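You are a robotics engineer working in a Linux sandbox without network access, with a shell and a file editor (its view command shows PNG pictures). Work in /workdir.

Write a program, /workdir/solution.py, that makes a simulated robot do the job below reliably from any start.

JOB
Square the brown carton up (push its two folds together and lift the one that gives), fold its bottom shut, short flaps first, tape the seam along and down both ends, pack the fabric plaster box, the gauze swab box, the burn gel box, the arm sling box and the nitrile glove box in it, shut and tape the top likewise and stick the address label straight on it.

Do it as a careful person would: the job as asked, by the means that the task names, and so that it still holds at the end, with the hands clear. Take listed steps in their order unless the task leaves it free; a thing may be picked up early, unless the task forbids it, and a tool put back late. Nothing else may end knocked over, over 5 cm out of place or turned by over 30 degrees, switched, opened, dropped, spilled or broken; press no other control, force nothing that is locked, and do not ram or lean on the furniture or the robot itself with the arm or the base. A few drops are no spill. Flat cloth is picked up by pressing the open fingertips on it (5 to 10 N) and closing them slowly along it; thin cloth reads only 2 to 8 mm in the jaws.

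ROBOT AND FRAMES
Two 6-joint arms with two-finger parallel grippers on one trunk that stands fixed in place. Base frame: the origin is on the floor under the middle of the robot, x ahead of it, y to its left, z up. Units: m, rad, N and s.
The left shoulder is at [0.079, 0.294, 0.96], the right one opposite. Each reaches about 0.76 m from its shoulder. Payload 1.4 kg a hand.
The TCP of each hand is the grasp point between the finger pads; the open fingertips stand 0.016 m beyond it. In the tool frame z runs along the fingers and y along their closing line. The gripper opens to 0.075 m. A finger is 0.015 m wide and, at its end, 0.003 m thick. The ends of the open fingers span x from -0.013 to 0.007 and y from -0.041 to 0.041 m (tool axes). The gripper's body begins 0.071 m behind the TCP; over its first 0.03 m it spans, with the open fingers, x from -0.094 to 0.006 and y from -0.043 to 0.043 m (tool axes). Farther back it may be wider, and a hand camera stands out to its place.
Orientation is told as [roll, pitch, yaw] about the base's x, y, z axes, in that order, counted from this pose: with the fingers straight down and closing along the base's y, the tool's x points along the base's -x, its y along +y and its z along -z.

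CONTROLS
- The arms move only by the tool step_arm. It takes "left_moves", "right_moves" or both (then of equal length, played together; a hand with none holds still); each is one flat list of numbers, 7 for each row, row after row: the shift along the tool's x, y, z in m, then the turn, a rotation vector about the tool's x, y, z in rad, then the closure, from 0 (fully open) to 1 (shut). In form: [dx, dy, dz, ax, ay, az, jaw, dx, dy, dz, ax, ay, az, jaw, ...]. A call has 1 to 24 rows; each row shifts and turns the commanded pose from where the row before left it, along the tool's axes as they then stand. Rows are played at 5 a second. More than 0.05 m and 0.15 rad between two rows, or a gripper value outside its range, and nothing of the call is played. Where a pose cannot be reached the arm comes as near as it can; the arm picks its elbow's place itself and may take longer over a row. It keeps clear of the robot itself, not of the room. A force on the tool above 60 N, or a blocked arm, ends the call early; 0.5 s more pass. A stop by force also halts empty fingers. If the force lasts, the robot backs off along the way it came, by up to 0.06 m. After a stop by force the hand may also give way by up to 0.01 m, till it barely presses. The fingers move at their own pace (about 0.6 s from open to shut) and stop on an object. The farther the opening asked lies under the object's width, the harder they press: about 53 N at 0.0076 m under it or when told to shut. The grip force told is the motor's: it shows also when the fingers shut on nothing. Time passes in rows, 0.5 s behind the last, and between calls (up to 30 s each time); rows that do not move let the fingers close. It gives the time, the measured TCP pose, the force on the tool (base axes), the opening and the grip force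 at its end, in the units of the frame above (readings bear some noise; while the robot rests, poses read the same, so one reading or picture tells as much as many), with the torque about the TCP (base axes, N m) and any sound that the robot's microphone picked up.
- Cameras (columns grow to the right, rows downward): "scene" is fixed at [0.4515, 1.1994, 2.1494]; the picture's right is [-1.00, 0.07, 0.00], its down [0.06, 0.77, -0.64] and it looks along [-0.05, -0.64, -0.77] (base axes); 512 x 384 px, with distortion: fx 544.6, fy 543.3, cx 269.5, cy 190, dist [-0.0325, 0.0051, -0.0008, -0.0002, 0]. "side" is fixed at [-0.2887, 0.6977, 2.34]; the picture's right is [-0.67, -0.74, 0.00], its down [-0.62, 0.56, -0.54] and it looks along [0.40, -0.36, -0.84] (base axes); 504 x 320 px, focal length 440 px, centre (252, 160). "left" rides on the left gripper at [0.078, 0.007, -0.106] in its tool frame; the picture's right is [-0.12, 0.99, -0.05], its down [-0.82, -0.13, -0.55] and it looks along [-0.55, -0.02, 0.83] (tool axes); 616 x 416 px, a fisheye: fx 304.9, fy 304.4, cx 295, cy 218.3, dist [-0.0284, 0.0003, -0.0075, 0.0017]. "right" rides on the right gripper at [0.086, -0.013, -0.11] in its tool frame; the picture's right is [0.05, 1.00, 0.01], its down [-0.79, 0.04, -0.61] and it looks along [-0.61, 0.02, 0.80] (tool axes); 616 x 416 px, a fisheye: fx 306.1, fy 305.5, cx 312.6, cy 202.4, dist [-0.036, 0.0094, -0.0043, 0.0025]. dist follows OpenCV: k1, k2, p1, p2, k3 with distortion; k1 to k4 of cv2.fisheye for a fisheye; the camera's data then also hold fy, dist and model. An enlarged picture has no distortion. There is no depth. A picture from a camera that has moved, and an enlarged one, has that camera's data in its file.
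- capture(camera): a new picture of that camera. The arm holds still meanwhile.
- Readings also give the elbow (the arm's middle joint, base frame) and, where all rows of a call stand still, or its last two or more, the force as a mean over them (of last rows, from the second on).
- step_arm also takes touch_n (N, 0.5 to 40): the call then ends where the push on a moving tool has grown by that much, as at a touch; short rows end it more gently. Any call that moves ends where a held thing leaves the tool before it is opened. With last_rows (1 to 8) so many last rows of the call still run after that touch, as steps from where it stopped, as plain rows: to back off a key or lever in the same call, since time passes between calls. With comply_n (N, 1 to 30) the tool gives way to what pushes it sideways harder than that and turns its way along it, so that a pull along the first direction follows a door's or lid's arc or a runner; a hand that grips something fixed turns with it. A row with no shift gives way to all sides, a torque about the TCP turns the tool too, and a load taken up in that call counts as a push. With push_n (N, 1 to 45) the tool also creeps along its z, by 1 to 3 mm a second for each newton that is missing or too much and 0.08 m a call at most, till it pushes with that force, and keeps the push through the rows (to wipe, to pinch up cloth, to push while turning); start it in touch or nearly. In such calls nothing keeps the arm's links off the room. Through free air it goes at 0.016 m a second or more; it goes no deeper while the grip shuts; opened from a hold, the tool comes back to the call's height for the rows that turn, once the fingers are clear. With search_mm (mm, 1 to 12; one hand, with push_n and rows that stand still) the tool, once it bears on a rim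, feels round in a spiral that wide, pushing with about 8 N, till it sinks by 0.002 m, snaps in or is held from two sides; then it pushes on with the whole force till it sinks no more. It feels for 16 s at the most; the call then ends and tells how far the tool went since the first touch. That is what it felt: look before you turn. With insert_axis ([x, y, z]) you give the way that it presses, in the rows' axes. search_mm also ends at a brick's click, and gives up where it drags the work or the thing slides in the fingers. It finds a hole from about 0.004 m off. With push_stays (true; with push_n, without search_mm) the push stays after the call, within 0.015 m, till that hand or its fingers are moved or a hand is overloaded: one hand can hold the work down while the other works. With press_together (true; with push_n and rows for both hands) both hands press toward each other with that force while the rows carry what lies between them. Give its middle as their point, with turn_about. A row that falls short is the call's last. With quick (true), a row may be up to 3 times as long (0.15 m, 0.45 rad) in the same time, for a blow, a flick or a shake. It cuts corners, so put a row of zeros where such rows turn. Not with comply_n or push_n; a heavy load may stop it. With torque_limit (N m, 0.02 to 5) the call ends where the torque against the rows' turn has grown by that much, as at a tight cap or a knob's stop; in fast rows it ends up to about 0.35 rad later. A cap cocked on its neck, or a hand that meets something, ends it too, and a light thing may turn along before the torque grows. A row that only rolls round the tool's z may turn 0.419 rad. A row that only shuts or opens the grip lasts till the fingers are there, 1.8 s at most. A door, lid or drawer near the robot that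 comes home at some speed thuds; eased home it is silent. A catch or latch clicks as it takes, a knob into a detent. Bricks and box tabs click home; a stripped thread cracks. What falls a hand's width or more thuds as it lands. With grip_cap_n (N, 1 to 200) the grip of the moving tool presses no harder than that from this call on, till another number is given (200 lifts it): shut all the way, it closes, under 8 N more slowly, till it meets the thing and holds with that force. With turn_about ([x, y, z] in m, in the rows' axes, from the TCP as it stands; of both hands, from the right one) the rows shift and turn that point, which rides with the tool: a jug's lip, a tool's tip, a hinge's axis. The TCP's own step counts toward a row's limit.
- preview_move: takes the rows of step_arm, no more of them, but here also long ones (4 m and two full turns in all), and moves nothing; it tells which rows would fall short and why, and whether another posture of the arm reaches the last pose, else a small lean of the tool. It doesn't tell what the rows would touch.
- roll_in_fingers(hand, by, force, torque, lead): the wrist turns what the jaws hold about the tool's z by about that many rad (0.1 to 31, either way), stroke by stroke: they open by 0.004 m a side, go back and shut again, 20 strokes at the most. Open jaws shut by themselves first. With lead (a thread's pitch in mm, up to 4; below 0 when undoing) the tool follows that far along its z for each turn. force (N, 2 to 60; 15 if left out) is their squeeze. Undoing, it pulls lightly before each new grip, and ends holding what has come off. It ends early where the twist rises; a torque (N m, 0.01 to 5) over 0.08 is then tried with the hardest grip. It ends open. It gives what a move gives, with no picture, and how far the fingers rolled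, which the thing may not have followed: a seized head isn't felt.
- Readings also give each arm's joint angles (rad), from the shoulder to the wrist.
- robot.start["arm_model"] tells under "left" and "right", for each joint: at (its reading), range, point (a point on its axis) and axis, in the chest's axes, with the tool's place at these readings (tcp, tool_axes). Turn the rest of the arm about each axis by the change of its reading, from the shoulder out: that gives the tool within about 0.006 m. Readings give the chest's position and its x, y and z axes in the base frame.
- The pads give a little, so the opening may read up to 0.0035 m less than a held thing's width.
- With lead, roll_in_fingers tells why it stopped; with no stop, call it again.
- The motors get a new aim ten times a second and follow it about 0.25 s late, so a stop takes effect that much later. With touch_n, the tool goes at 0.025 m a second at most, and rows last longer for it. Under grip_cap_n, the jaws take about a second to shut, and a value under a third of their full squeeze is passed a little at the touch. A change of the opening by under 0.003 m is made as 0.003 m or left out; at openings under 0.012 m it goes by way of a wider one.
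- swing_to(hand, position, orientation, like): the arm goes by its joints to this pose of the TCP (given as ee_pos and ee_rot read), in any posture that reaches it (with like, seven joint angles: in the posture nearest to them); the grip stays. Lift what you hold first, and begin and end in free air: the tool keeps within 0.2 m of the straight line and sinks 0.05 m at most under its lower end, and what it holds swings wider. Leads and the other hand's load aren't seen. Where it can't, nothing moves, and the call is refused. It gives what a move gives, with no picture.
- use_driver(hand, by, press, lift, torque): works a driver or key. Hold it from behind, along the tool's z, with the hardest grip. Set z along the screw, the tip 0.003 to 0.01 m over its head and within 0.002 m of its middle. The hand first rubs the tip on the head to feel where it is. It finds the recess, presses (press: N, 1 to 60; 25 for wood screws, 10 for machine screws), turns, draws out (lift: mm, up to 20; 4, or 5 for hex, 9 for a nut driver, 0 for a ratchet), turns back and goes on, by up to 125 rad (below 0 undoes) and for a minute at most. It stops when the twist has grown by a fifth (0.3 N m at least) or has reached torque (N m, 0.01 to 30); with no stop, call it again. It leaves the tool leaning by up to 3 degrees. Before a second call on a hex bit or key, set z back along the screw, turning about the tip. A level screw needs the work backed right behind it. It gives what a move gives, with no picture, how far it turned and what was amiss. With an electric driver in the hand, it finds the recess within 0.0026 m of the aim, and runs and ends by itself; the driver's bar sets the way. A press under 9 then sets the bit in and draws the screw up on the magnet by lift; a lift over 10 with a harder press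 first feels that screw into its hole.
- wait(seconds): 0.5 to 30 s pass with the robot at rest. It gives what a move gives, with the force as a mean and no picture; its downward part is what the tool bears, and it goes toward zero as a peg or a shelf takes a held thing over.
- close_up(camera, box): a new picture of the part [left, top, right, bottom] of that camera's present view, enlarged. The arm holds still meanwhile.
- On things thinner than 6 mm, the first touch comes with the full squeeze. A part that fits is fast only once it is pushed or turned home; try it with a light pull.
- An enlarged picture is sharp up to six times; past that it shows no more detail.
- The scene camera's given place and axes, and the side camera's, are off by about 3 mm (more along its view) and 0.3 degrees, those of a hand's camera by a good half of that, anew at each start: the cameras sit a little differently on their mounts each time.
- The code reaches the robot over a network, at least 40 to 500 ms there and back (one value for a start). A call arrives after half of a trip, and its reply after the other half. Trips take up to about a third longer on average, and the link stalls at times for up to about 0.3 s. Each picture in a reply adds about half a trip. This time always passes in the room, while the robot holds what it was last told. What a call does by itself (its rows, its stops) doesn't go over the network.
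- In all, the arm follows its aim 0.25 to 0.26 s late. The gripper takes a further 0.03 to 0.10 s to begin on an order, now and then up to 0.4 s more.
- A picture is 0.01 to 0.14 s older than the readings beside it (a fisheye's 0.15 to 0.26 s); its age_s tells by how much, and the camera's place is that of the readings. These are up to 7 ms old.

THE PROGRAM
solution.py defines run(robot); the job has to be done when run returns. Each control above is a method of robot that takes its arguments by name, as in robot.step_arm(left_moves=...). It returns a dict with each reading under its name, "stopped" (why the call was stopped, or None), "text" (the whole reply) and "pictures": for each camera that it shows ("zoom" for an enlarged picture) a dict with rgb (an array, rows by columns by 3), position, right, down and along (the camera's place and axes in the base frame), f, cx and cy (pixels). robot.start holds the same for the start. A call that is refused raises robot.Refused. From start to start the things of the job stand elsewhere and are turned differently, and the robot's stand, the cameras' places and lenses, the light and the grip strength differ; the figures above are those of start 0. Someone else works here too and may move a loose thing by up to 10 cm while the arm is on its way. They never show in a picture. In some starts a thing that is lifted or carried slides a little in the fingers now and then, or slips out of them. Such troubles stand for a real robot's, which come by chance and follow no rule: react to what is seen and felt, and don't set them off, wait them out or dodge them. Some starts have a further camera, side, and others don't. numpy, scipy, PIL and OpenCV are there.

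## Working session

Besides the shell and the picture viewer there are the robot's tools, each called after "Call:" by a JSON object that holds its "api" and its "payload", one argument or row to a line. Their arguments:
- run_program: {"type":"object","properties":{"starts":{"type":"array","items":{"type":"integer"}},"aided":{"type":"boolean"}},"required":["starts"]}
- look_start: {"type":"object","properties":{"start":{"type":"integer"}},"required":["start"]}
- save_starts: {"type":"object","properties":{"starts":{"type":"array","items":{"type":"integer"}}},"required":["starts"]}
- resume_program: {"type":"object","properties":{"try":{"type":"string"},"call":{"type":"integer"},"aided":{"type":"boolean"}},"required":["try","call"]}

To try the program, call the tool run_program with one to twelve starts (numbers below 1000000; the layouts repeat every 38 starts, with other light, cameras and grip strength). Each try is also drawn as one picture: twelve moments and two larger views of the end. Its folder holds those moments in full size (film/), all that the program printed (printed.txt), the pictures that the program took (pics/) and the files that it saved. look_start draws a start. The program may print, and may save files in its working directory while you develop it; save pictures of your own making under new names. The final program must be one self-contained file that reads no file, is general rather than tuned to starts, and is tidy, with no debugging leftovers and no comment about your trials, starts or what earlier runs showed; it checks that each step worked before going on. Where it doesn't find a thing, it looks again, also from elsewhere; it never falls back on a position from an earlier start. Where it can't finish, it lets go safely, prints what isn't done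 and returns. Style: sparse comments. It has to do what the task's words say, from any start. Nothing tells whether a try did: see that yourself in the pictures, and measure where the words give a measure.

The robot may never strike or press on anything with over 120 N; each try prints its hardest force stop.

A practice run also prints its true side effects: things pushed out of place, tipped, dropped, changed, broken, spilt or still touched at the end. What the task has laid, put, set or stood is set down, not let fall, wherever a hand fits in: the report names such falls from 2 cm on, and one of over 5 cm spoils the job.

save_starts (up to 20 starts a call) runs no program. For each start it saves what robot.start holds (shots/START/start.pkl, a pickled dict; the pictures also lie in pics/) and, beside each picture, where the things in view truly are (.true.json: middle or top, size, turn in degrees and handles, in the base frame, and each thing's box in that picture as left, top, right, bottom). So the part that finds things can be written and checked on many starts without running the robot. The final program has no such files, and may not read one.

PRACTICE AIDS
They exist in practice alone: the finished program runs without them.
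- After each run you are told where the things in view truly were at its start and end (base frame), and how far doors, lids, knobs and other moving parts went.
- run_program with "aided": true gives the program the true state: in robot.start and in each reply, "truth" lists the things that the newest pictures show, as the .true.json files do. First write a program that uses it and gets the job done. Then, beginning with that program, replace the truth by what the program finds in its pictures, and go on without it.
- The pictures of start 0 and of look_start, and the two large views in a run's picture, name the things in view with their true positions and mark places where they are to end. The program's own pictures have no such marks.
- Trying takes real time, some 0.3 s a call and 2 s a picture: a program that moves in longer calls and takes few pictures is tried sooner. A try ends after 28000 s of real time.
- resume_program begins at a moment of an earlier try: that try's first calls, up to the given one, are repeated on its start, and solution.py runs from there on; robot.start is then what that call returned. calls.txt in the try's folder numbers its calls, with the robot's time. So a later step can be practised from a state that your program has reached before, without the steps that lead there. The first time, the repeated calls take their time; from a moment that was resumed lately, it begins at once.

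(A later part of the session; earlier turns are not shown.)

```bash
cd /workdir; ls; cat src/75_pack.py; cat src/50_handling.py
```

```text
__pycache__
dev
old6
old7
pics
runs
shots
solution.py
src
start0
view


# ---------------------------------------------------------------- packing

FLOOR = -0.0965
SLOTS = ((-1, -1, 0), (-1, 1, 0), (1, 1, 0), (-0.8, -1, 1), (0, 1, 1))  # along, row, layer; no hand fits into the near left quarter


def beneath(slot, packed):
    """The greatest length, width and height of the boxes that a slot rests on."""
    return np.max([box.size for other, box in packed.items() if other[1] == slot[1] and other[2] < slot[2]] or [0.03 * slot[2] * Z], axis=0)


def slot_pose(box, mouth, slot, packed):
    up = FLOOR + beneath(slot, packed)[2] + box.size[2] / 2
    return pose(mouth.place(slot[0] * (box.size[0] / 2 + 0.009), slot[1] * 0.031 + 0.004, up), aim(Z, mouth.along))


def packing_costs(rig, box, mouth, slot, packed):
    """Poses in which a box may be let go in a slot, and their costs."""
    lean, lift, yaw = np.array(list(product(slot[1] * vec(0.05, 0.18, 0.3), (0, 0.007, 0.014), (0, -0.15, 0.15)))).T
    places = pose(slot_pose(box, mouth, slot, packed)[:3, 3] + np.outer(0.024 * np.abs(lean) + lift, Z),
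                  turn(mouth.along, -lean) @ turn(Z, yaw) @ aim(Z, mouth.along))
    floor = Block(pose(mouth.place(up=FLOOR - 0.01)), vec(0.3, 0.3, 0.02))
    for slack in (0, 0.003, 0.006):
        walls = [Block(block.T @ pose(0.02 * Y), block.size + 0.04 * Y, 0.005 if key in WALLS else slack)
                 for key, block in mouth.carton.panels().items() if key[1] != BOTTOM]
        room = [floor, *walls, *eased([other.shape()[0] for other in packed.values()], 0.015)]
        costs = grasp_costs(rig, box, places, room, box.size[1] + 0.006) + 1000 * slack
        if costs.min() < 100:
            break
    costs += np.minimum(grasp_costs(rig, box, shifted(places, 0.07 * Z), []) - box.holds()[1], HANDY)
    return places, costs + (5 * np.abs(lean) + 200 * lift)[:, None, None]


def stacking_cost(packed):
    """Stacks should be steady, and low enough for the short flaps to be bent in over them."""
    cost = 0.0
    for slot, box in packed.items():
        _, width, height = beneath(slot, packed)
        cost += slot[2] * (np.interp(height + box.size[2], (0.05, 0.068, 0.15), (0, 2 - 3 * slot[0], 150)) + 150 * max(box.size[1] - width, 0))
    return cost


def open_slots(packed):
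    free = [slot for slot in SLOTS if slot not in packed]
    return [slot for slot in free if slot[2] == free[0][2]]


def count_packed(bench, mouth):
    for box in bench.boxes:
        if np.all(np.abs(at(inv(mouth.ground()), box.T[:3, 3]))[:2] < (HALF_WIDTH, HALF)):
            places = {slot: slot_pose(box, mouth, slot, bench.packed) for slot in open_slots(bench.packed)}
            slot = min(places, key=lambda slot: norm((places[slot] - box.T)[:2, 3]))
            bench.packed[slot] = replace(bench.things.pop(box.name), T=places[slot])


def pack_one(rig, bench):
    """Share the free slots out among the boxes, and pack the one that goes in most easily."""
    mouth, plans = Mouth(bench.find(bench.carton)), {}
    count_packed(bench, mouth)
    free = [slot for slot in SLOTS if slot not in bench.packed]
    for box, slot in product(bench.boxes, free):
        first = grasp_costs(rig, box, box.T, bench.room(box))
        places, costs = packing_costs(rig, box, mouth, slot, bench.packed)
        plans[slot, box.name] = (np.min(np.minimum(first, HANDY) + costs) + 20 * (first.min() > 100), box, places, costs)
    if free:
        sharing = min((dict(zip(free, boxes)) for boxes in permutations(bench.boxes)),
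                      key=lambda shared: stacking_cost(bench.packed | shared) + sum(plans[slot, shared[slot].name][0] for slot in free))
        bring(rig, bench, *min((plans[slot, sharing[slot].name] for slot in open_slots(bench.packed)), key=lambda plan: plan[0])[1:])
        count_packed(bench, mouth)


# ---------------------------------------------------------------- taking and laying

HANDY = 14.0


def least(costs):
    return np.unravel_index(costs.argmin(), costs.shape)


def lies_in(thing, zones):
    return clearance(placed(thing.T[None], thing.balls()), zones)[0] < 0.004


def grasp_costs(rig, thing, places, room, gap=None):
    """Costs by place, hand and hold. The first obstacle is what the thing rests on."""
    holds, dislike = thing.holds()
    obstacles = room and eased(room[:1], 0.01) + room[1:] + TRUNK
    return np.stack([unease(hand, places[..., None, :, :] @ holds, obstacles, gap or thing.opening) + dislike
                     for hand in rig.hands], axis=-2)


def find_place(rig, bench, thing, first, then, room, shunned=()):
    """Where to lay a thing, given what each grasp costs before and after. Returns the place, the grasp and the cost."""
    places = bench.places(np.arange(-thing.half_turn, thing.half_turn, np.pi / 12)) @ pose((thing.T[2, 3] - bench.table) * Z)
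    balls = placed(places, thing.balls())
    clear = clearance(balls, room[1:], 0.04)
    margin = bench.margin(balls[:, balls[0, :, 2] - balls[0, :, 3] < bench.table + 0.005]).min(axis=1)
    cost = 4 * (1 - clear / 0.04) ** 2 + 3 * norm((places - thing.T)[:, :3, 3]) + 3 * (margin < 0.03)
    cost += 80 * np.maximum(0.27 - places[:, 0, 3], 0) + sum(2.0 * (clearance(balls, other.blocks()) < 0.02) for other in shunned)
    fit_ones = (clear > 0.012) & (bench.margin(places[:, :3, 3]) > 0.04) & (margin > 0)
    if not fit_ones.any():
        return thing.T, None, np.inf
    places, cost = places[fit_ones], cost[fit_ones]
    for obstacles, most, chance in (([], 300, 3), (room, 1, 0)):
        grasps = grasp_costs(rig, thing, places, obstacles)
        total = cost + (grasps + first).min(axis=(1, 2)) + (grasps + then).min(axis=(1, 2))
        keep = np.argsort(total + chance * np.random.default_rng(0).random(len(total)))[:most]
        places, cost = places[keep], cost[keep]
    return places[0], least(grasps[keep[0]] + first), total.min()


def take(rig, bench, thing, grasp):
    hand, hold = rig.hands[grasp[0]], thing.holds()[0][grasp[1]]
    make_way(rig, rig.other(hand), bench.room())
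    hover(rig, hand, thing.T @ hold, bench.room(), thing.opening, way=Z)
    thing = bench.confirm(thing)
    way = hover(rig, hand, thing.T @ hold, bench.room(), thing.opening, way=Z)
    for part in (way[:-2], way[-2:]):
        rig.go(hand, *part, speed=0.07)
        rig.settle(hand, 0.002)
    gap = rig.grip(hand, 0) if thing.mass else rig.grip_gently(hand, thing.size[1])
    if abs(gap + 0.001 - thing.size[1]) > 0.006:
        bench.lost.add(thing.name)
        raise Failed("the %s was not gripped" % thing.name)
    hand.carry(thing, hold)
    rig.go(hand, shifted(hand.goal.T, 0.015 * Z), speed=0.04)
    withdraw(rig, hand, bench.room(), way=Z)
    if thing.mass:
        rig.go(hand, shifted(hand.goal.T, 0.015 * Z), speed=0.05, rest=2)
        hand.load = (np.clip(hand.weigh(hand.load[1]), 0.6 * thing.mass, 1.5 * thing.mass), hand.load[1])
    return hand


def set_down(rig, hand, most):
    """Lower what the hand holds till it bears, and ease the pressure."""
    start, free = hand.goal.T, np.clip(hand.miss[2], -0.004, 0.002)
    for down in np.arange(0.004, most + 0.001, 0.004):
        if hand.miss[2] < free - 0.005:
            break
        rig.go(hand, shifted(start, -down * Z), speed=0.02)
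    hand.carry()
    rig.go(hand, shifted(hand.goal.T, -hand.miss), speed=0.04, rest=2)


def lay(rig, bench, hand, place):
    thing, room = replace(hand.thing, T=place), bench.room()
    hover(rig, hand, place @ hand.hold, room, way=Z)
    bench.see_held(hand)
    reach(rig, hand, shifted(place, 0.005 * Z) @ hand.hold, room, way=Z)
    if hand.miss[2] < -0.032:
        raise Failed("something keeps the %s from its place" % thing.name)
    set_down(rig, hand, 0.02)
    bench.note(thing)
    rig.grip(hand, min(hand.gap + (0.03 if thing.mass else 0.011), OPEN_WIDTH))
    withdraw(rig, hand, bench.room(), way=Z)


def shove(rig, bench, thing, spot, step, down, lean, outcome=None):
    """Set shut fingertips on a spot, pressing down with a force, and take the thing a step along the table."""
    moved, room = replace(thing, T=shifted(thing.T, step) if outcome is None else outcome), bench.room(thing)
    stations = [(touching(place, clinging(lean)), eased(room[:1] + state.blocks(), 0.008) + room[1:] + eased(TRUNK, -0.012))
                for place, state in ((spot, thing), (spot + step, moved))]
    way, cost, hand = min(((*best_way(hand, stations, 0, steady=20), hand) for hand in rig.hands), key=lambda plan: plan[1])
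    start, end = feasible(way, cost, "reach the " + thing.name)
    make_way(rig, rig.other(hand), bench.room())
    reach(rig, hand, shifted(start, 0.025 * Z), bench.room(), 0, way=Z)
    bench.confirm(thing)
    rig.go(hand, start, Aim(start, 0, -down * Z), Aim(end, 0, down * (unit(step) / 2 - Z)), shifted(end, 0.004 * Z), speed=0.04)
    bench.note(moved)
    withdraw(rig, hand, bench.room(), way=Z)
    return bench.seek(moved)


def draw_nearer(rig, bench, thing):
    """Slide a thing to where it is reached more easily, hooking over its far edge or else pressing on its top."""
    way = min(((hand.base - thing.top) * (1, 1, 0) for hand in rig.hands), key=norm)
    steps = turn(Z, vec(0, 0.4, -0.4, 0.8, -0.8)) @ unit(way if norm(way) > 0.33 else X) * vec(0.1, 0.07, 0.04)[:, None, None]
    steps = steps.reshape(-1, 3)
    swept = np.concatenate([placed(shifted(thing.T, share * steps), thing.balls()) for share in (0.5, 1)], axis=1)

    def costs():
        clear = clearance(swept, bench.others(thing) + [bench.gun.finger_room] * isinstance(thing, Box), 0.02)
        taking = grasp_costs(rig, thing, shifted(thing.T, steps), bench.room(thing)).min(axis=(1, 2))
        return np.minimum(taking, 10) + 200 * (0.02 - clear) + 20 * (clear < 0) + 20 * norm(steps - steps[0])

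    lane = [Cluster(swept[0] + (0, 0, 0, 0.025))]
    for other in bench.boxes:
        if other.name != thing.name and lies_in(other, lane) and costs().min() >= 10:
            passes(relay, rig, bench, other, (0, bench.kept_free(other) + lane + [bench.gun.finger_room]))
    step = steps[costs().argmin()]
    far_edge = 0.5 / np.max(np.abs(unit(step) @ thing.T[:3, :3]) / thing.size)
    for back, lean in [(far_edge + 0.01, 1.15)] * isinstance(thing, Box) + [(0.22 * thing.size[1], 0.7), (0, 0.7), (0, 1.15)]:
        if passes(shove, rig, bench, thing, thing.top - back * unit(step), step, 4 + 14 * thing.mass, lean):
            return
    raise NoRoom("the %s is out of reach" % thing.name)


def bring_within_reach(rig, bench):
    for _ in range(3):
        for box in bench.boxes:
            if grasp_costs(rig, box, box.T, [bench.top]).min() > 100:
                passes(draw_nearer, rig, bench, box)


def relay(rig, bench, thing, *options):
    """Lay a thing on a free place. Each option tells the next grasp's costs and what else to avoid; the first that can be had counts."""
    first = grasp_costs(rig, thing, thing.T, bench.room(thing))
    for then, avoided in options:
        place, grasp, cost = find_place(rig, bench, thing, first, then, bench.room(thing) + avoided)
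        if cost < 100:
            return lay(rig, bench, take(rig, bench, thing, grasp), place)
    raise NoRoom("there is no room to move the " + thing.name)


def free_up(rig, bench, thing):
    """Move a neighbour that keeps the hands from a thing, or else draw the thing out."""
    for other in (*bench.boxes, bench.gun):
        costs = grasp_costs(rig, thing, thing.T, bench.room(thing, other))
        hand, hold = least(costs)
        needed = rig.hands[hand].obstacle(thing.T @ thing.holds()[0][hold], OPEN_WIDTH)
        if costs.min() < 100 and passes(relay, rig, bench, other, (0, bench.kept_free(other) + [low_part(needed, bench)])):
            return
    draw_nearer(rig, bench, thing)


def low_part(cluster, bench):
    return Cluster(cluster.balls[cluster.balls[:, 2] - cluster.balls[:, 3] < bench.table + 0.065] + (0, 0, 0, 0.008))


def put_aside(rig, bench, thing, then, briefly=False):
    """Get a thing out of the way and fit for the next grasp, if need be by passing it to the other hand."""
    first = grasp_costs(rig, thing, thing.T, bench.room(thing)).min(axis=1, keepdims=True)
    if first.min() > 100:
        free_up(rig, bench, thing)
    else:
        relay(rig, bench, thing, (then, bench.kept_free(thing)), *briefly * [(then, [])], (1e4 * (first < 100), []))


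def fetch(rig, bench, thing, then):
    """Take a thing with a grasp that costs little afterwards, laying it down in between if need be. Returns the grasp."""
    for limit in (HANDY, 100, 100, 100, 100):
        thing = bench.things[thing.name]
        total = grasp_costs(rig, thing, thing.T, bench.room(thing)) + then
        if total.min() < min(limit + then.min(), 100):
            take(rig, bench, thing, least(total))
            return least(total)
        put_aside(rig, bench, thing, then, True)
    raise Failed("the %s cannot be taken as needed" % thing.name)


def bring(rig, bench, thing, places, costs):
    """Bring a thing to one of the places, whose costs are given by place, hand and hold."""
    hand, hold = fetch(rig, bench, thing, feasible(costs.min(axis=0), costs.min(), "lay down the " + thing.name))
    lay(rig, bench, rig.hands[hand], places[costs[:, hand, hold].argmin()])


def put_back(rig, bench, hand, then=0):
    """Lay what a hand holds where it came from or, if that will not do, on the nearest free place."""
    thing, room = hand.thing, bench.room() + bench.kept_free(hand.thing)
    first = np.full((2, len(thing.holds()[0])), 1e4)
    first[rig.hands.index(hand), norm((thing.holds()[0] - hand.hold).reshape(-1, 16)).argmin()] = 0
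    if lies_in(thing, room[1:]) or np.min(grasp_costs(rig, thing, thing.T, bench.room()) + first) > 100:
        place, _, cost = find_place(rig, bench, thing, first, then, room)
        if cost < 100:
            return lay(rig, bench, hand, place)
    return lay(rig, bench, hand, thing.T)


def stand_clear(rig, bench):
    passes(make_way, rig, rig.right, bench.room())
    for hand in rig.hands:
        make_way(rig, hand, bench.room())


def let_go(rig, bench):
    """Take both hands off the work and park them. Only the label, which would stick anywhere, stays in hand."""
    def loosen(hand):
        if hand.emptied:
            bench.note(replace(hand.thing, T=shifted(hand.thing.T, (hand.T - hand.thing.T)[:3, 3] * (1, 1, 0))))
            bench.lost.add(hand.thing.name)
            hand.carry()
        if not hand.thing and hand.busy:
            rig.grip(hand, min(hand.gap + 0.03, OPEN_WIDTH))
        withdraw(rig, hand, bench.room() + [rig.other(hand).obstacle()], way=Z if hand.thing else 0.3 * Z - hand.T[:3, 2])

    def park(hand):
        if isinstance(hand.thing, (Box, Gun)):
            bench.see_held(hand)
            put_back(rig, bench, hand)
        make_way(rig, hand, bench.room())

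    passes(rig.move, {hand: [hand.T] for hand in rig.hands}, 0.04, but=Failed)
    for _ in range(3):
        hands = sorted(rig.hands, key=lambda hand: hand.thing is not None)
        if all([passes(step, hand, but=Failed) for step, hand in product((loosen, park), hands)]):
            return
```

```bash
cd /workdir; cat src/47_bench.py; cat src/45_things.py
```

```text
# ---------------------------------------------------------------- finding the things

IN_HAND = vec(0.004, 0.004, 0.004, 0.04, 0.04, 0.04)


def corners_of(parts, margin=0.0):
    return np.vstack([replace(part, size=part.size + 2 * margin).corners for part in parts])


class Bench:
    """What is known of the table and the things on it."""

    def __init__(self, rig, views, points):
        self.rig, self.things, self.walls, self.zones, self.packed = rig, {}, [], {}, {}
        self.homes, self.lost, self.label, self.slack = {}, set(), None, 0.0
        self.area = Block(pose((0.6, 0, 0.8)), vec(1.0, 1.9, 0.8))
        self.table = np.percentile(points[np.all(np.abs(points - (0.45, 0, 0.75)) < (0.3, 0.6, 0.15), axis=1), 2], 25) - 0.015
        flat = Carton(pose(axes=aim(X, -Y)), rad(2))
        flat = self.discover(views, replace(flat, T=shifted(flat.T, -flat.folds_at().mean(axis=0))), 0.9, (0.006, 0.006, 0.006, 0.02))
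        self.table = lowest(flat)

        chart = Chart(views, self.area, self.table, TRUNK, 0.02)
        tints = chart.tones[(chart.weights > 0.02) & (norm(chart.points - flat.T[:3, 3]) < 0.3), 1:]
        tint = np.median(tints[tints[:, 1] - tints[:, 0] > 0.12], axis=0)
        self.discover(views, replace(TABLE, colour=Colour(0.85 * tint, 1.3 * tint, 0.04)), 0.6, (0.01, 0.01, 0.001, 0.02))
        self.set_table(self.things.pop(TABLE.name))

        self.discover(views, LEAFLET, 0.8, (0.015, 0.015, 0.001, 0.04))
        self.discover(views, FEEDER, 1.2, (0.006, 0.006, 0.002, 0.08))
        self.discover(views, GUN, np.pi, (0.006, 0.006, 0.002, 0.05))
        for box in BOXES:
            self.discover(views, box, np.pi / 2, (0.005, 0.005, 0.002, 0.1, 0, 0, 0.03))

    def set_table(self, top):
        """The table stands in a corner, with walls behind it and at its right end."""
        self.area = Block(top.T, top.size + 0.8 * Z)
        self.top = Block(pose((*top.T[:2, 3], self.table - 0.05), top.T[:3, :3]), top.size + 0.1 * Z)
        self.walls = [Block(top.T @ pose(side * (top.size / 2 + 0.05)), 3 - 2.9 * np.abs(side)) for side in (X, -Y)]
        choose_parking(self.rig, self.walls)

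    @property
    def carton(self):
        return self.things[Carton.name]

    @property
    def gun(self):
        return self.things[GUN.name]

    @property
    def boxes(self):
        return [thing for thing in self.things.values() if isinstance(thing, Box)]

    def note(self, thing):
        self.things[thing.name] = thing
        return thing

    def others(self, *things):
        left_out = [thing.name for thing in (*things, *(hand.thing for hand in self.rig.hands)) if thing]
        return [block for name, thing in self.things.items() if name not in left_out for block in thing.blocks()]

    def room(self, *things):
        """All obstacles but the given things and those in the hands, the table first."""
        return [self.top, *self.walls, *eased(self.others(*things), self.slack)]

    def kept_free(self, thing):
        return [zone for user, zones in self.zones.items() if user != thing.name for zone in zones]

    def margin(self, points):
        """How far points are inside the table's edges."""
        return (self.top.size / 2 - np.abs(at(inv(self.top.T), points[..., :3])))[..., :2].min(axis=-1)

    def places(self, yaws, step=0.025):
        """Level frames all over the part of the table that is within reach."""
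        spots = np.array(list(product(np.arange(0.22, 0.7, step), np.arange(-0.75, 0.75, step), [self.table])))
        return pose(spots[self.margin(spots) > 0.03, None], turn(Z, yaws)).reshape(-1, 4, 4)

    def fitted(self, views, thing, spread, expected=False):
        """The thing as the pictures show it, and how sure that is: 1 is enough. Where it is expected, its colour counts less."""
        hiders = self.others(thing) + TRUNK
        found, support = fit(views, thing, np.asarray(spread), hiders)
        share = max(found.colour.share(some, found, hiders) for some in [views] + expected * [[view] for view in views])
        if DEBUG: DEBUG(self, views, thing, found, support, share)
        if isinstance(thing, Box) and any(hider.distance(found.T[:3, 3]) < 0.004 or hider.distance(corners_of(found.shape())).min() < -0.008
                                          for hider in hiders):
            return found, 0.0
        return found, support * np.clip(np.sqrt(share / 0.5) / thing.enough, expected / thing.ample, 1 / thing.needed)

    def likeliest(self, views, guesses, spread, expected=False):
        """The best of the guesses; a near tie goes to the first."""
        fits = [self.fitted(views, guess, spread, expected) for guess in guesses]
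        return max(fits, key=lambda pair: pair[1] * (1.05 if pair is fits[0] else 1))

    def candidates(self, views, thing, most_yaw):
        """Where on the table the thing may be, as it now stands but turned by up to so much."""
        thing = resting(thing, pose(axes=thing.T[:3, :3]), self.table)
        corners = corners_of(thing.painted())
        radius, low, high = norm(corners[:, :2]).max(), corners[:, 2].min(), corners[:, 2].max()
        cell = 0.005 if radius < 0.18 else 0.01
        levels = np.linspace(low, high, 3) if high - low > 0.07 else [min(part.corners[:, 2].max() for part in thing.painted())]
        charts = [Chart(views, self.area, level, self.others(thing) + TRUNK, cell) for level in levels]
        for T in search(charts, thing.colour, thing.painted(), np.arange(-most_yaw, most_yaw, 1.5 * cell / radius)):
            yield replace(thing, T=T @ thing.T)

    def discover(self, views, thing, most_yaw, spread):
        """Find a thing for the first time."""
        for side in (1, -1, 0):
            found, sure = self.likeliest(views, self.candidates(views, thing, most_yaw), spread)
            if sure >= 1 or (sure > 0.7 and self.glance(found)):
                return self.note(replace(found, colour=found.colour.learnt(views, found, self.others(found) + TRUNK)))
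            if side and LEAFLET.name in self.things:
                views += self.peek(replace(found, T=pose(at(self.area.T, (0, 0.35 * side, 0.03)))))
        raise Failed("the %s is not to be found" % thing.name)

    def pictures(self, guesses, margin):
        """Enlarged pictures of a thing from the cameras that have the best view of it."""
        points, hiders = edges_of(guesses[0].shape())[:, :3], self.others(guesses[0]) + TRUNK
        corners = np.vstack([corners_of(guess.shape(), margin) for guess in guesses])
        shares = {name: self.rig.camera(name).sees(points, hiders).mean() for name in (*self.rig.fixed, "left", "right")}
        views, total = [], 0.0
        for name in sorted(shares, key=lambda name: -shares[name] - 0.3 * (name in self.rig.fixed)):
            if shares[name] > 0.25 and total < 1.2:
                views.append(self.rig.look(name, corners))
                total += shares[name]
        return [view for view in views if view]

    def peek(self, thing):
        """Bring an empty hand's camera to where it has a new view of a thing. Returns the whole picture in a list."""
        middle, points, room = thing.T[:3, 3], edges_of(thing.shape())[::3, :3], self.room()
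        eyes = middle + np.array([turn(Z, bearing) @ vec(-out, 0, up) for bearing, (out, up)
                                  in product(np.arange(-1.8, 1.81, 0.45), ((0.1, 0.3), (0.22, 0.28), (0.33, 0.26)))])
        cameras = np.array([pose(eye, aim(middle - eye, Z) @ turn(Z, np.arange(12) * np.pi / 6) @ turn(X, -0.3)) for eye in eyes])
        hidden = [np.any([hider.hides(eye, points) for hider in self.others(thing)], axis=0).mean() for eye in eyes]
        plans = []
        for hand in self.rig.hands:
            T = cameras @ inv(hand.mount)
            cost = unease(hand, T, room + TRUNK + [self.rig.other(hand).obstacle()], OPEN_WIDTH, 0.05)
            cost += (20 * vec(*hidden) + 8 * (norm(eyes - hand.lens.T[:3, 3]) < 0.12))[:, None] + 100 * hand.busy
            plans.append((cost.min(), hand, T.reshape(-1, 4, 4)[cost.argmin()]))
        cost, hand, T = min(plans, key=lambda plan: plan[0])
        if cost >= 100:
            return []
        travel(self.rig, hand, T, room)
        self.rig.grip(hand, OPEN_WIDTH)
        return [self.rig.look(hand.name)]

    def glance(self, *guesses, spread=None, wariness=None):
        """Look at a thing where it should be, without moving. Returns it as it is, or None."""
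        spread = guesses[0].spread if spread is None else spread
        views = self.pictures(guesses, 0.01 + 2 * spread[0])
        found, sure = self.likeliest(views, guesses, spread, True)
        if spread[0] > 0.008:
            found, sure = self.fitted(views, found, 0.5 * spread, True)
        return found if sure >= 1 + (found.wariness if wariness is None else wariness) else None

    def seek(self, *guesses, spread=None):
        """Search the table for a thing, if need be from other places."""
        spread = guesses[0].spread if spread is None else spread
        for attempt in range(4):
            if attempt:
                self.peek(guesses[0])
            if attempt == 1:
                guesses += tuple(guesses[0].postures())
            near = Block(pose(guesses[0].T[:3, 3]), vec(0.45, 0.45 + 0.3 * attempt, 0.1)).corners
            views = [self.rig.look(name, near) for name in self.rig.fixed] + [self.rig.look(hand.name) for hand in self.rig.hands]
            views = [view for view in views if view]
            candidates = [candidate for guess in guesses for candidate in self.candidates(views, guess, guess.half_turn)]
            best, sure = self.likeliest(views, [guesses[0], *candidates], spread)
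            wariness = 0.17 if apart(best.T, guesses[0].T)[0] > 0.2 else best.wariness * (attempt < 2)
            found = sure > 0.7 and self.glance(best, spread=spread, wariness=wariness)
            if found:
                return self.note(found)
        raise Failed("the %s is not to be found" % guesses[0].name)

    def find(self, *guesses, spread=None):
        return self.note(self.glance(*guesses, spread=spread) or self.seek(*guesses, spread=spread))

    def confirm(self, thing):
        """Find a thing again just before it is touched."""
        found = self.find(thing)
        if np.any(vec(*apart(found.T, thing.T)) > (0.015, 0.15)):
            raise Moved("the %s is no longer where it was" % thing.name)
        self.homes.setdefault(thing.name, found.T)
        return found

    def gauge(self, flaps):
        """Measure the angles of some of the carton's flaps."""
        views = self.pictures([self.carton, replace(self.carton, folds={})], 0.015)
        for flap in flaps:
            self.note(self.carton.gauged(flap, views, self.others(Carton) + TRUNK))
        return [self.carton.folds.get(flap, 0.0) for flap in flaps]

    def see_held(self, hand):
        """Check how a thing sits in the fingers; a heavy one may have turned between them. Returns by how much."""
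        guesses = [replace(hand.thing, T=hand.T @ pose(axes=turn(Y, angle)) @ inv(hand.hold))
                   for angle in sorted(0.2 * np.arange(-4, 5), key=abs)]
        found = self.glance(guesses[0], spread=IN_HAND, wariness=0.35 * bool(hand.thing.mass))
        if not found and hand.thing.mass:
            found = self.glance(*guesses, spread=2.1 * IN_HAND, wariness=0.35)
        if found:
            hand.hold, hand.held = inv(found.T) @ hand.T, placed(inv(hand.T) @ found.T, found.balls())
        return apart(found.T, guesses[0].T)[1] if found else 0.0

    def review(self):
        """Look how the carton is now, and whether the other loose things are still where they were."""
        carton, spread = self.carton, doubt(0.014, 0.1, 0.1, 0.1)
        upper = [(name, end) for name, end in FLAPS if end * carton.T[2, 2] > 0.7 and end not in carton.taped]
        self.find(carton, replace(carton, folds={**carton.folds, **dict.fromkeys(upper, 0)}), spread=spread)
        if upper:
            self.gauge(upper)
        while self.lost:
            thing = self.things[self.lost.pop()]
            if not passes(self.seek, thing, but=Failed) and isinstance(thing, Box) and norm((thing.T - carton.T)[:2, 3]) < 0.2:
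                self.note(replace(thing, T=pose(carton.T[:3, 3])))
        views = [self.rig.look(name) for name in (*self.rig.fixed, "left", "right")]
        for thing in (self.gun, *self.boxes):
            hiders, points = self.others(thing) + TRUNK, edges_of(thing.painted())[:, :3]
            clear = [view for view in views if view.sees(points, hiders).mean() > 0.7]
            if clear and thing.colour.share(clear, thing, hiders) < 0.2:
                self.find(thing)


# ---------------------------------------------------------------- the things

CARD = 0.003
LENGTH, WIDTH, FLAP = 0.22, 0.15, 0.076
HALF, HALF_WIDTH = 0.1135, 0.0785
LONG_PIVOT, SHORT_PIVOT = 0.0505, 0.047
WALLS = ("front", "right", "back", "left")
BOTTOM, TOP = -1, 1
FLAPS = list(product(WALLS, (BOTTOM, TOP)))
FLAT = np.pi / 2

BROWN = Colour((0.15, -0.24), (0.33, -0.52), 0.05)
WHITE = Colour((-0.01, -0.02), (0.04, -0.07), 0.05, 5.0)
RED = Colour((0.48, -0.03), (1.15, -0.09), 0.14)


def nudged(T, x):
    """Shifted by x[:3] and turned about z, y and x by as much as follows."""
    return pose(T[:3, 3] + x[:3], exp(np.r_[x[3:6], 0, 0][2::-1]) @ T[:3, :3])


def doubt(place, shear=0.02, bottom=0.03, top=0.03):
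    """How far a carton may be from where it is thought to be, and its flaps from their angles."""
    return vec(place, place, 0.001, 7 * place, shear, *[bottom, top] * 4)


def lowest(thing):
    return min(block.corners[:, 2].min() for block in thing.blocks())


def resting(thing, T, height):
    thing = replace(thing, T=T)
    return replace(thing, T=shifted(T, (height - lowest(thing)) * Z))


@dataclass
class Thing:
    """A rigid thing: the parts that have its colour, its other parts with clear edges, and the rest of its bulk."""
    name: str
    colour: Colour
    coloured: list
    plain: list = ()
    bulk: list = ()
    T: np.ndarray = field(default_factory=pose)
    mass: float = 0.0
    spread, enough, needed, ample, wariness = vec(0.006, 0.006, 0.0007, 0.08), 0.27, 0.27, 0.54, 0.0

    def _placed(self, parts):
        return [replace(part, T=self.T @ part.T) for part in parts]

    def painted(self):
        return self._placed(self.coloured)

    def shape(self):
        return self._placed([*self.coloured, *self.plain])

    def blocks(self):
        return self.shape() + self._placed(self.bulk)

    def varied(self, x):
        return replace(self, T=nudged(self.T, x))

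    def postures(self):
        """How else it may lie after a mishap."""
        return []

    @property
    def size(self):
        return self.coloured[0].size

    @property
    def top(self):
        """The middle of the upper face of its biggest part."""
        part = max(self.shape(), key=lambda part: part.size.prod())
        return vec(*part.T[:2, 3], part.corners[:, 2].max())


class Box(Thing):
    opening, least_gap, half_turn, needed = OPEN_WIDTH, 0.015, np.pi / 2, 0.42

    def holds(self):
        """Tool poses across the box's width, in its frame, and how much each is disliked."""
        along, tilt = np.array(list(product((0, 0.14, 0.28, -0.22), np.arange(-8, 4) * 0.15))).T
        holds = pose(along[:, None] * self.size * X + (self.size[2] / 2 - 0.003) * Z, turn(Y, tilt) @ DOWN)
        return np.vstack([holds, pose(axes=turn(Z, np.pi)) @ holds]), np.tile(2 * np.abs(along) + np.sin(tilt) ** 2, 2)

    def balls(self):
        radius = self.size[2] / 2
        x, y, _ = np.maximum(self.size / 2 - 0.8 * radius, 0)
        return np.vstack([string((-x, side, 0), (x, side, 0), radius, 3) for side in (-y, y)])

    def varied(self, x):
        return replace(self, T=nudged(self.T, x[:6]), coloured=[Block(pose(), self.size * (1 + np.sum(x[6:])))])

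    def postures(self):
        return [replace(self, coloured=[Block(pose(), self.size[order])]) for order in ([0, 2, 1], [1, 2, 0])]


class Gun(Thing):
    """The tape gun lies on its side: x runs to its nose, z up from the middle of the roll."""
    opening, least_gap, half_turn, ample = 0.06, 0.011, np.pi, 0.4

    @property
    def finger_room(self):
        return Block(self.T @ pose((-0.05, -0.017, 0)), vec(0.08, 0.11, 0.05))

    def holds(self):
        """Those with the tool's x to the nose are fit for taping."""
        tilt, flip = np.array(list(product((0.2, 0.35, 0.05, -0.15, 0.55, 0.75, -0.35), (1, -1)))).T
        return pose((-0.05, -0.017, -0.004), [aim(-Z + np.tan(t) * X, f * X) for t, f in zip(tilt, flip)]), 4 * (tilt - 0.2) ** 2

    def balls(self):
        return np.vstack([string((-0.14, -0.017, 0), (-0.04, -0.017, 0), 0.017, 5), string((0.1, -0.04, 0), (0.125, -0.045, 0), 0.033, 2),
                          [(*(ROLL + 0.026 * turn(Z, k * np.pi / 4) @ X), 0.033) for k in range(8)]])


class Label(Thing):
    """x runs from the free end to the end that rests on the feeder."""
    opening, least_gap, half_turn = 0.04, -np.inf, np.pi / 2

    def blocks(self):
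        """The least touch shifts the label, so it is given a wide berth."""
        return eased(self.painted(), -0.012) + self._placed(self.plain)

    def holds(self):
        bearing, flip = np.array(list(product(np.arange(-0.9, 0.91, 0.15), (1, -1)))).T
        return pose((-0.045, 0, 0), [aim(turn(Z, b) @ X, f * turn(Z, b) @ Y) for b, f in zip(bearing, flip)]), 3 * bearing ** 2

    def balls(self):
        return np.vstack([string((-0.02, y, 0), (0.04, y, -0.025), 0.01, 3) for y in (-0.024, 0.024)])


@dataclass
class Carton:
    """x runs from the left wall to the right one, y to the front wall, z to the top; shear is 90 degrees when square."""
    T: np.ndarray
    shear: float = np.pi / 2
    folds: dict = field(default_factory=dict)
    colour: Colour = BROWN
    taped: frozenset = frozenset()
    name, half_turn, enough, needed, ample, wariness = "carton", np.pi / 2, 0.33, 0.33, 0.39, 0.15

    @property
    def play(self):
        """How far it may shear by itself: a tube with no flap folded creeps."""
        return 0.07 if self.shear > 0.5 and max(self.folds.values(), default=0) < 0.9 else 0.02

    @property
    def spread(self):
        return doubt(0.006, self.play)

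    def wall(self, name):
        """A frame in the wall's middle with y outward and z to the top, and the wall's length."""
        slant = WIDTH * vec(np.cos(self.shear), -np.sin(self.shear), 0)
        corners = vec(-LENGTH / 2, WIDTH / 2, 0) + np.array([0 * X, LENGTH * X, LENGTH * X + slant, slant, 0 * X])
        a, b = corners[WALLS.index(name):][:2]
        return self.T @ pose((a + b) / 2, aim(Z, b - a)) @ pose((0, 0.002, 0)), norm(b - a)

    def flap(self, name, end, fold=None):
        """A frame in the middle of the flap's crease with y out of its outer face and z to its free edge."""
        T, length = self.wall(name)
        fold = self.folds.get((name, end), 0) if fold is None else fold
        pivot = LONG_PIVOT if length > 0.2 else SHORT_PIVOT
        return T @ pose((0, 0, end * pivot), np.diag([end, 1, end]) @ turn(X, fold)), length - 0.006

    def folds_at(self):
        """The middles of the two edges along which the carton was laid flat."""
        return at(self.T, [(-LENGTH / 2, WIDTH / 2, 0),
                           (LENGTH / 2 + WIDTH * np.cos(self.shear), WIDTH * (0.5 - np.sin(self.shear)), 0)])

    def folded(self, end, **folds):
        return replace(self, folds={**self.folds, **{(name, end): fold for name, fold in folds.items()}})

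    def squared(self, within):
        """Forced square within an angle, about its middle."""
        other = replace(self, shear=np.clip(self.shear, FLAT - within, FLAT + within))
        return replace(other, T=shifted(self.T, np.mean(self.folds_at() - other.folds_at(), axis=0)))

    def sealed(self, end):
        return replace(self.folded(end, **dict.fromkeys(WALLS, FLAT)), taped=self.taped | {end})

    def panels(self):
        out = {}
        for name in WALLS:
            T, length = self.wall(name)
            out[name] = Block(T, vec(length, CARD, 2 * (LONG_PIVOT if length > 0.2 else SHORT_PIVOT)))
            for end in (BOTTOM, TOP):
                T, length = self.flap(name, end)
                out[name, end] = Block(T @ pose((0, 0, FLAP / 2)), vec(length, CARD, FLAP))
        return out

    def blocks(self, *touched, slack=0.012):
        return [replace(block, slack=slack * (key in touched)) for key, block in self.panels().items()]

    shape = painted = blocks

    def varied(self, x):
        folds = {flap: self.folds.get(flap, 0) + change for flap, change in zip(FLAPS, x[5:]) if flap[1] not in self.taped}
        return replace(self, T=nudged(self.T, x[:4]), shear=self.shear + np.sum(x[4:5]), folds={**self.folds, **folds})

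    def postures(self):
        if self.shear < rad(80) and abs(self.T[2, 2]) < 0.7:
            return [replace(self, shear=shear) for shear in rad([2, 15, 35, 60, 85])]
        return [replace(self, T=self.T @ pose(axes=turn(X, angle))) for angle in (FLAT, -FLAT)]

    def gauged(self, flap, views, hiders):
        """With a flap at the angle where the pictures show its outline best, however far that is from where it should be."""
        folds, expected = rad(np.arange(-45, 106, 2)), self.folds.get(flap, 0)
        frames, length = self.flap(*flap, folds)
        outline = np.vstack([string((-0.44, 0, 1), (0.44, 0, 1), 0, 7), *(string((x, 0, 0.3), (x, 0, 0.9), 0, 7) for x in (-0.5, 0.5))])
        face = np.array(list(product(np.linspace(-0.42, 0.42, 5), [0], (0.3, 0.6, 0.88), [0])))
        outline, face = (placed(frames, part * (length, 0, FLAP, 0))[..., :3] for part in (outline, face))
        outline = np.dstack([outline, frames[:, :3, np.repeat((0, 2, 2), 7)].mT])
        rest = [panel for key, panel in self.panels().items() if key != flap]
        panels = [Block(T @ pose(FLAP / 2 * Z), vec(length, CARD, FLAP)) for T in frames]
        score = -3 * np.minimum(np.abs(folds - expected) / 0.3, 1)
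        for view in views:
            eye, others = view.T[:3, 3], edges_of(rest)
            others = others[view.sees(others[:, :3], rest + hiders)]
            alone = view.sees(face, hiders) & ~np.any([panel.hides(eye, 2 * face - eye) for panel in rest], axis=0)
            score += ((self.colour.likeness(view.tones_at(view.pixels(face))) ** 0.5 - 0.45) * alone).sum(axis=1)
            score += ((shown(view, outline) - 0.6) * view.sees(outline[..., :3], rest + hiders)).sum(axis=1)
            if len(others):
                score -= np.array([panel.hides(eye, others[:, :3]) for panel in panels]) @ (shown(view, others) - 0.6) / 2
        best = folds[score.argmax()]
        return self if abs(best - expected) < 0.1 else replace(self, folds={**self.folds, flap: best})


BOXES = [Box(name, colour, [Block(pose(), vec(*size))]) for name, colour, size in (
    ("nitrile glove box", Colour((0.13, 0.3), (0.3, 0.72), 0.08), (0.077, 0.046, 0.031)),
    ("arm sling box", Colour((-0.45, 0.01), (-1.1, 0.02), 0.1), (0.077, 0.05, 0.029)),
    ("burn gel box", RED, (0.091, 0.033, 0.029)),
    ("fabric plaster box", Colour((0.3, -0.37), (0.66, -0.85), 0.09), (0.082, 0.048, 0.025)),
    ("gauze swab box", WHITE, (0.067, 0.052, 0.036)))]

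ROLL, ROLLER, ROLLER_RADIUS = vec(0.0355, 0.01, 0), vec(0.1415, -0.049, 0), 0.012
FOR_TAPING = [0, 4]
TAPING_GRASPS = np.full((2, 14), 25.0)
TAPING_GRASPS[1, FOR_TAPING] = 1, 0
GUN = Gun("tape gun", RED, [Block(pose((-0.0875, -0.017, 0.001)), vec(0.127, 0.021, 0.029)), Drum(pose(ROLL + 0.006 * Z), vec(0.072, 0.072, 0.036))],
          [Drum(pose(ROLL), vec(0.107, 0.107, 0.048)), Drum(pose(ROLLER - 0.002 * Z), vec(0.023, 0.023, 0.052))],
          [Block(pose((0.11, -0.039, -0.002)), vec(0.08, 0.044, 0.054))], mass=0.48)
LABEL = Label("address label", WHITE, [Block(pose(), vec(0.096, 0.064, 0))])
FEEDER = Label("label feeder", WHITE, LABEL.coloured, [Block(pose((0.039, 0, -0.038)), vec(0.106, 0.118, 0.073))])
LEAFLET = Thing("leaflet", WHITE, [Block(pose(axes=turn(Y, 0.532)) @ pose((0, 0, 0.1505)), vec(0.002, 0.42, 0.301))], (),
                [Block(pose((0.105, 0, 0.01)), vec(0.18, 0.4, 0.02))])
TABLE = Thing("table", WHITE, [Block(pose(), vec(0.541, 1.096, 0))])
```

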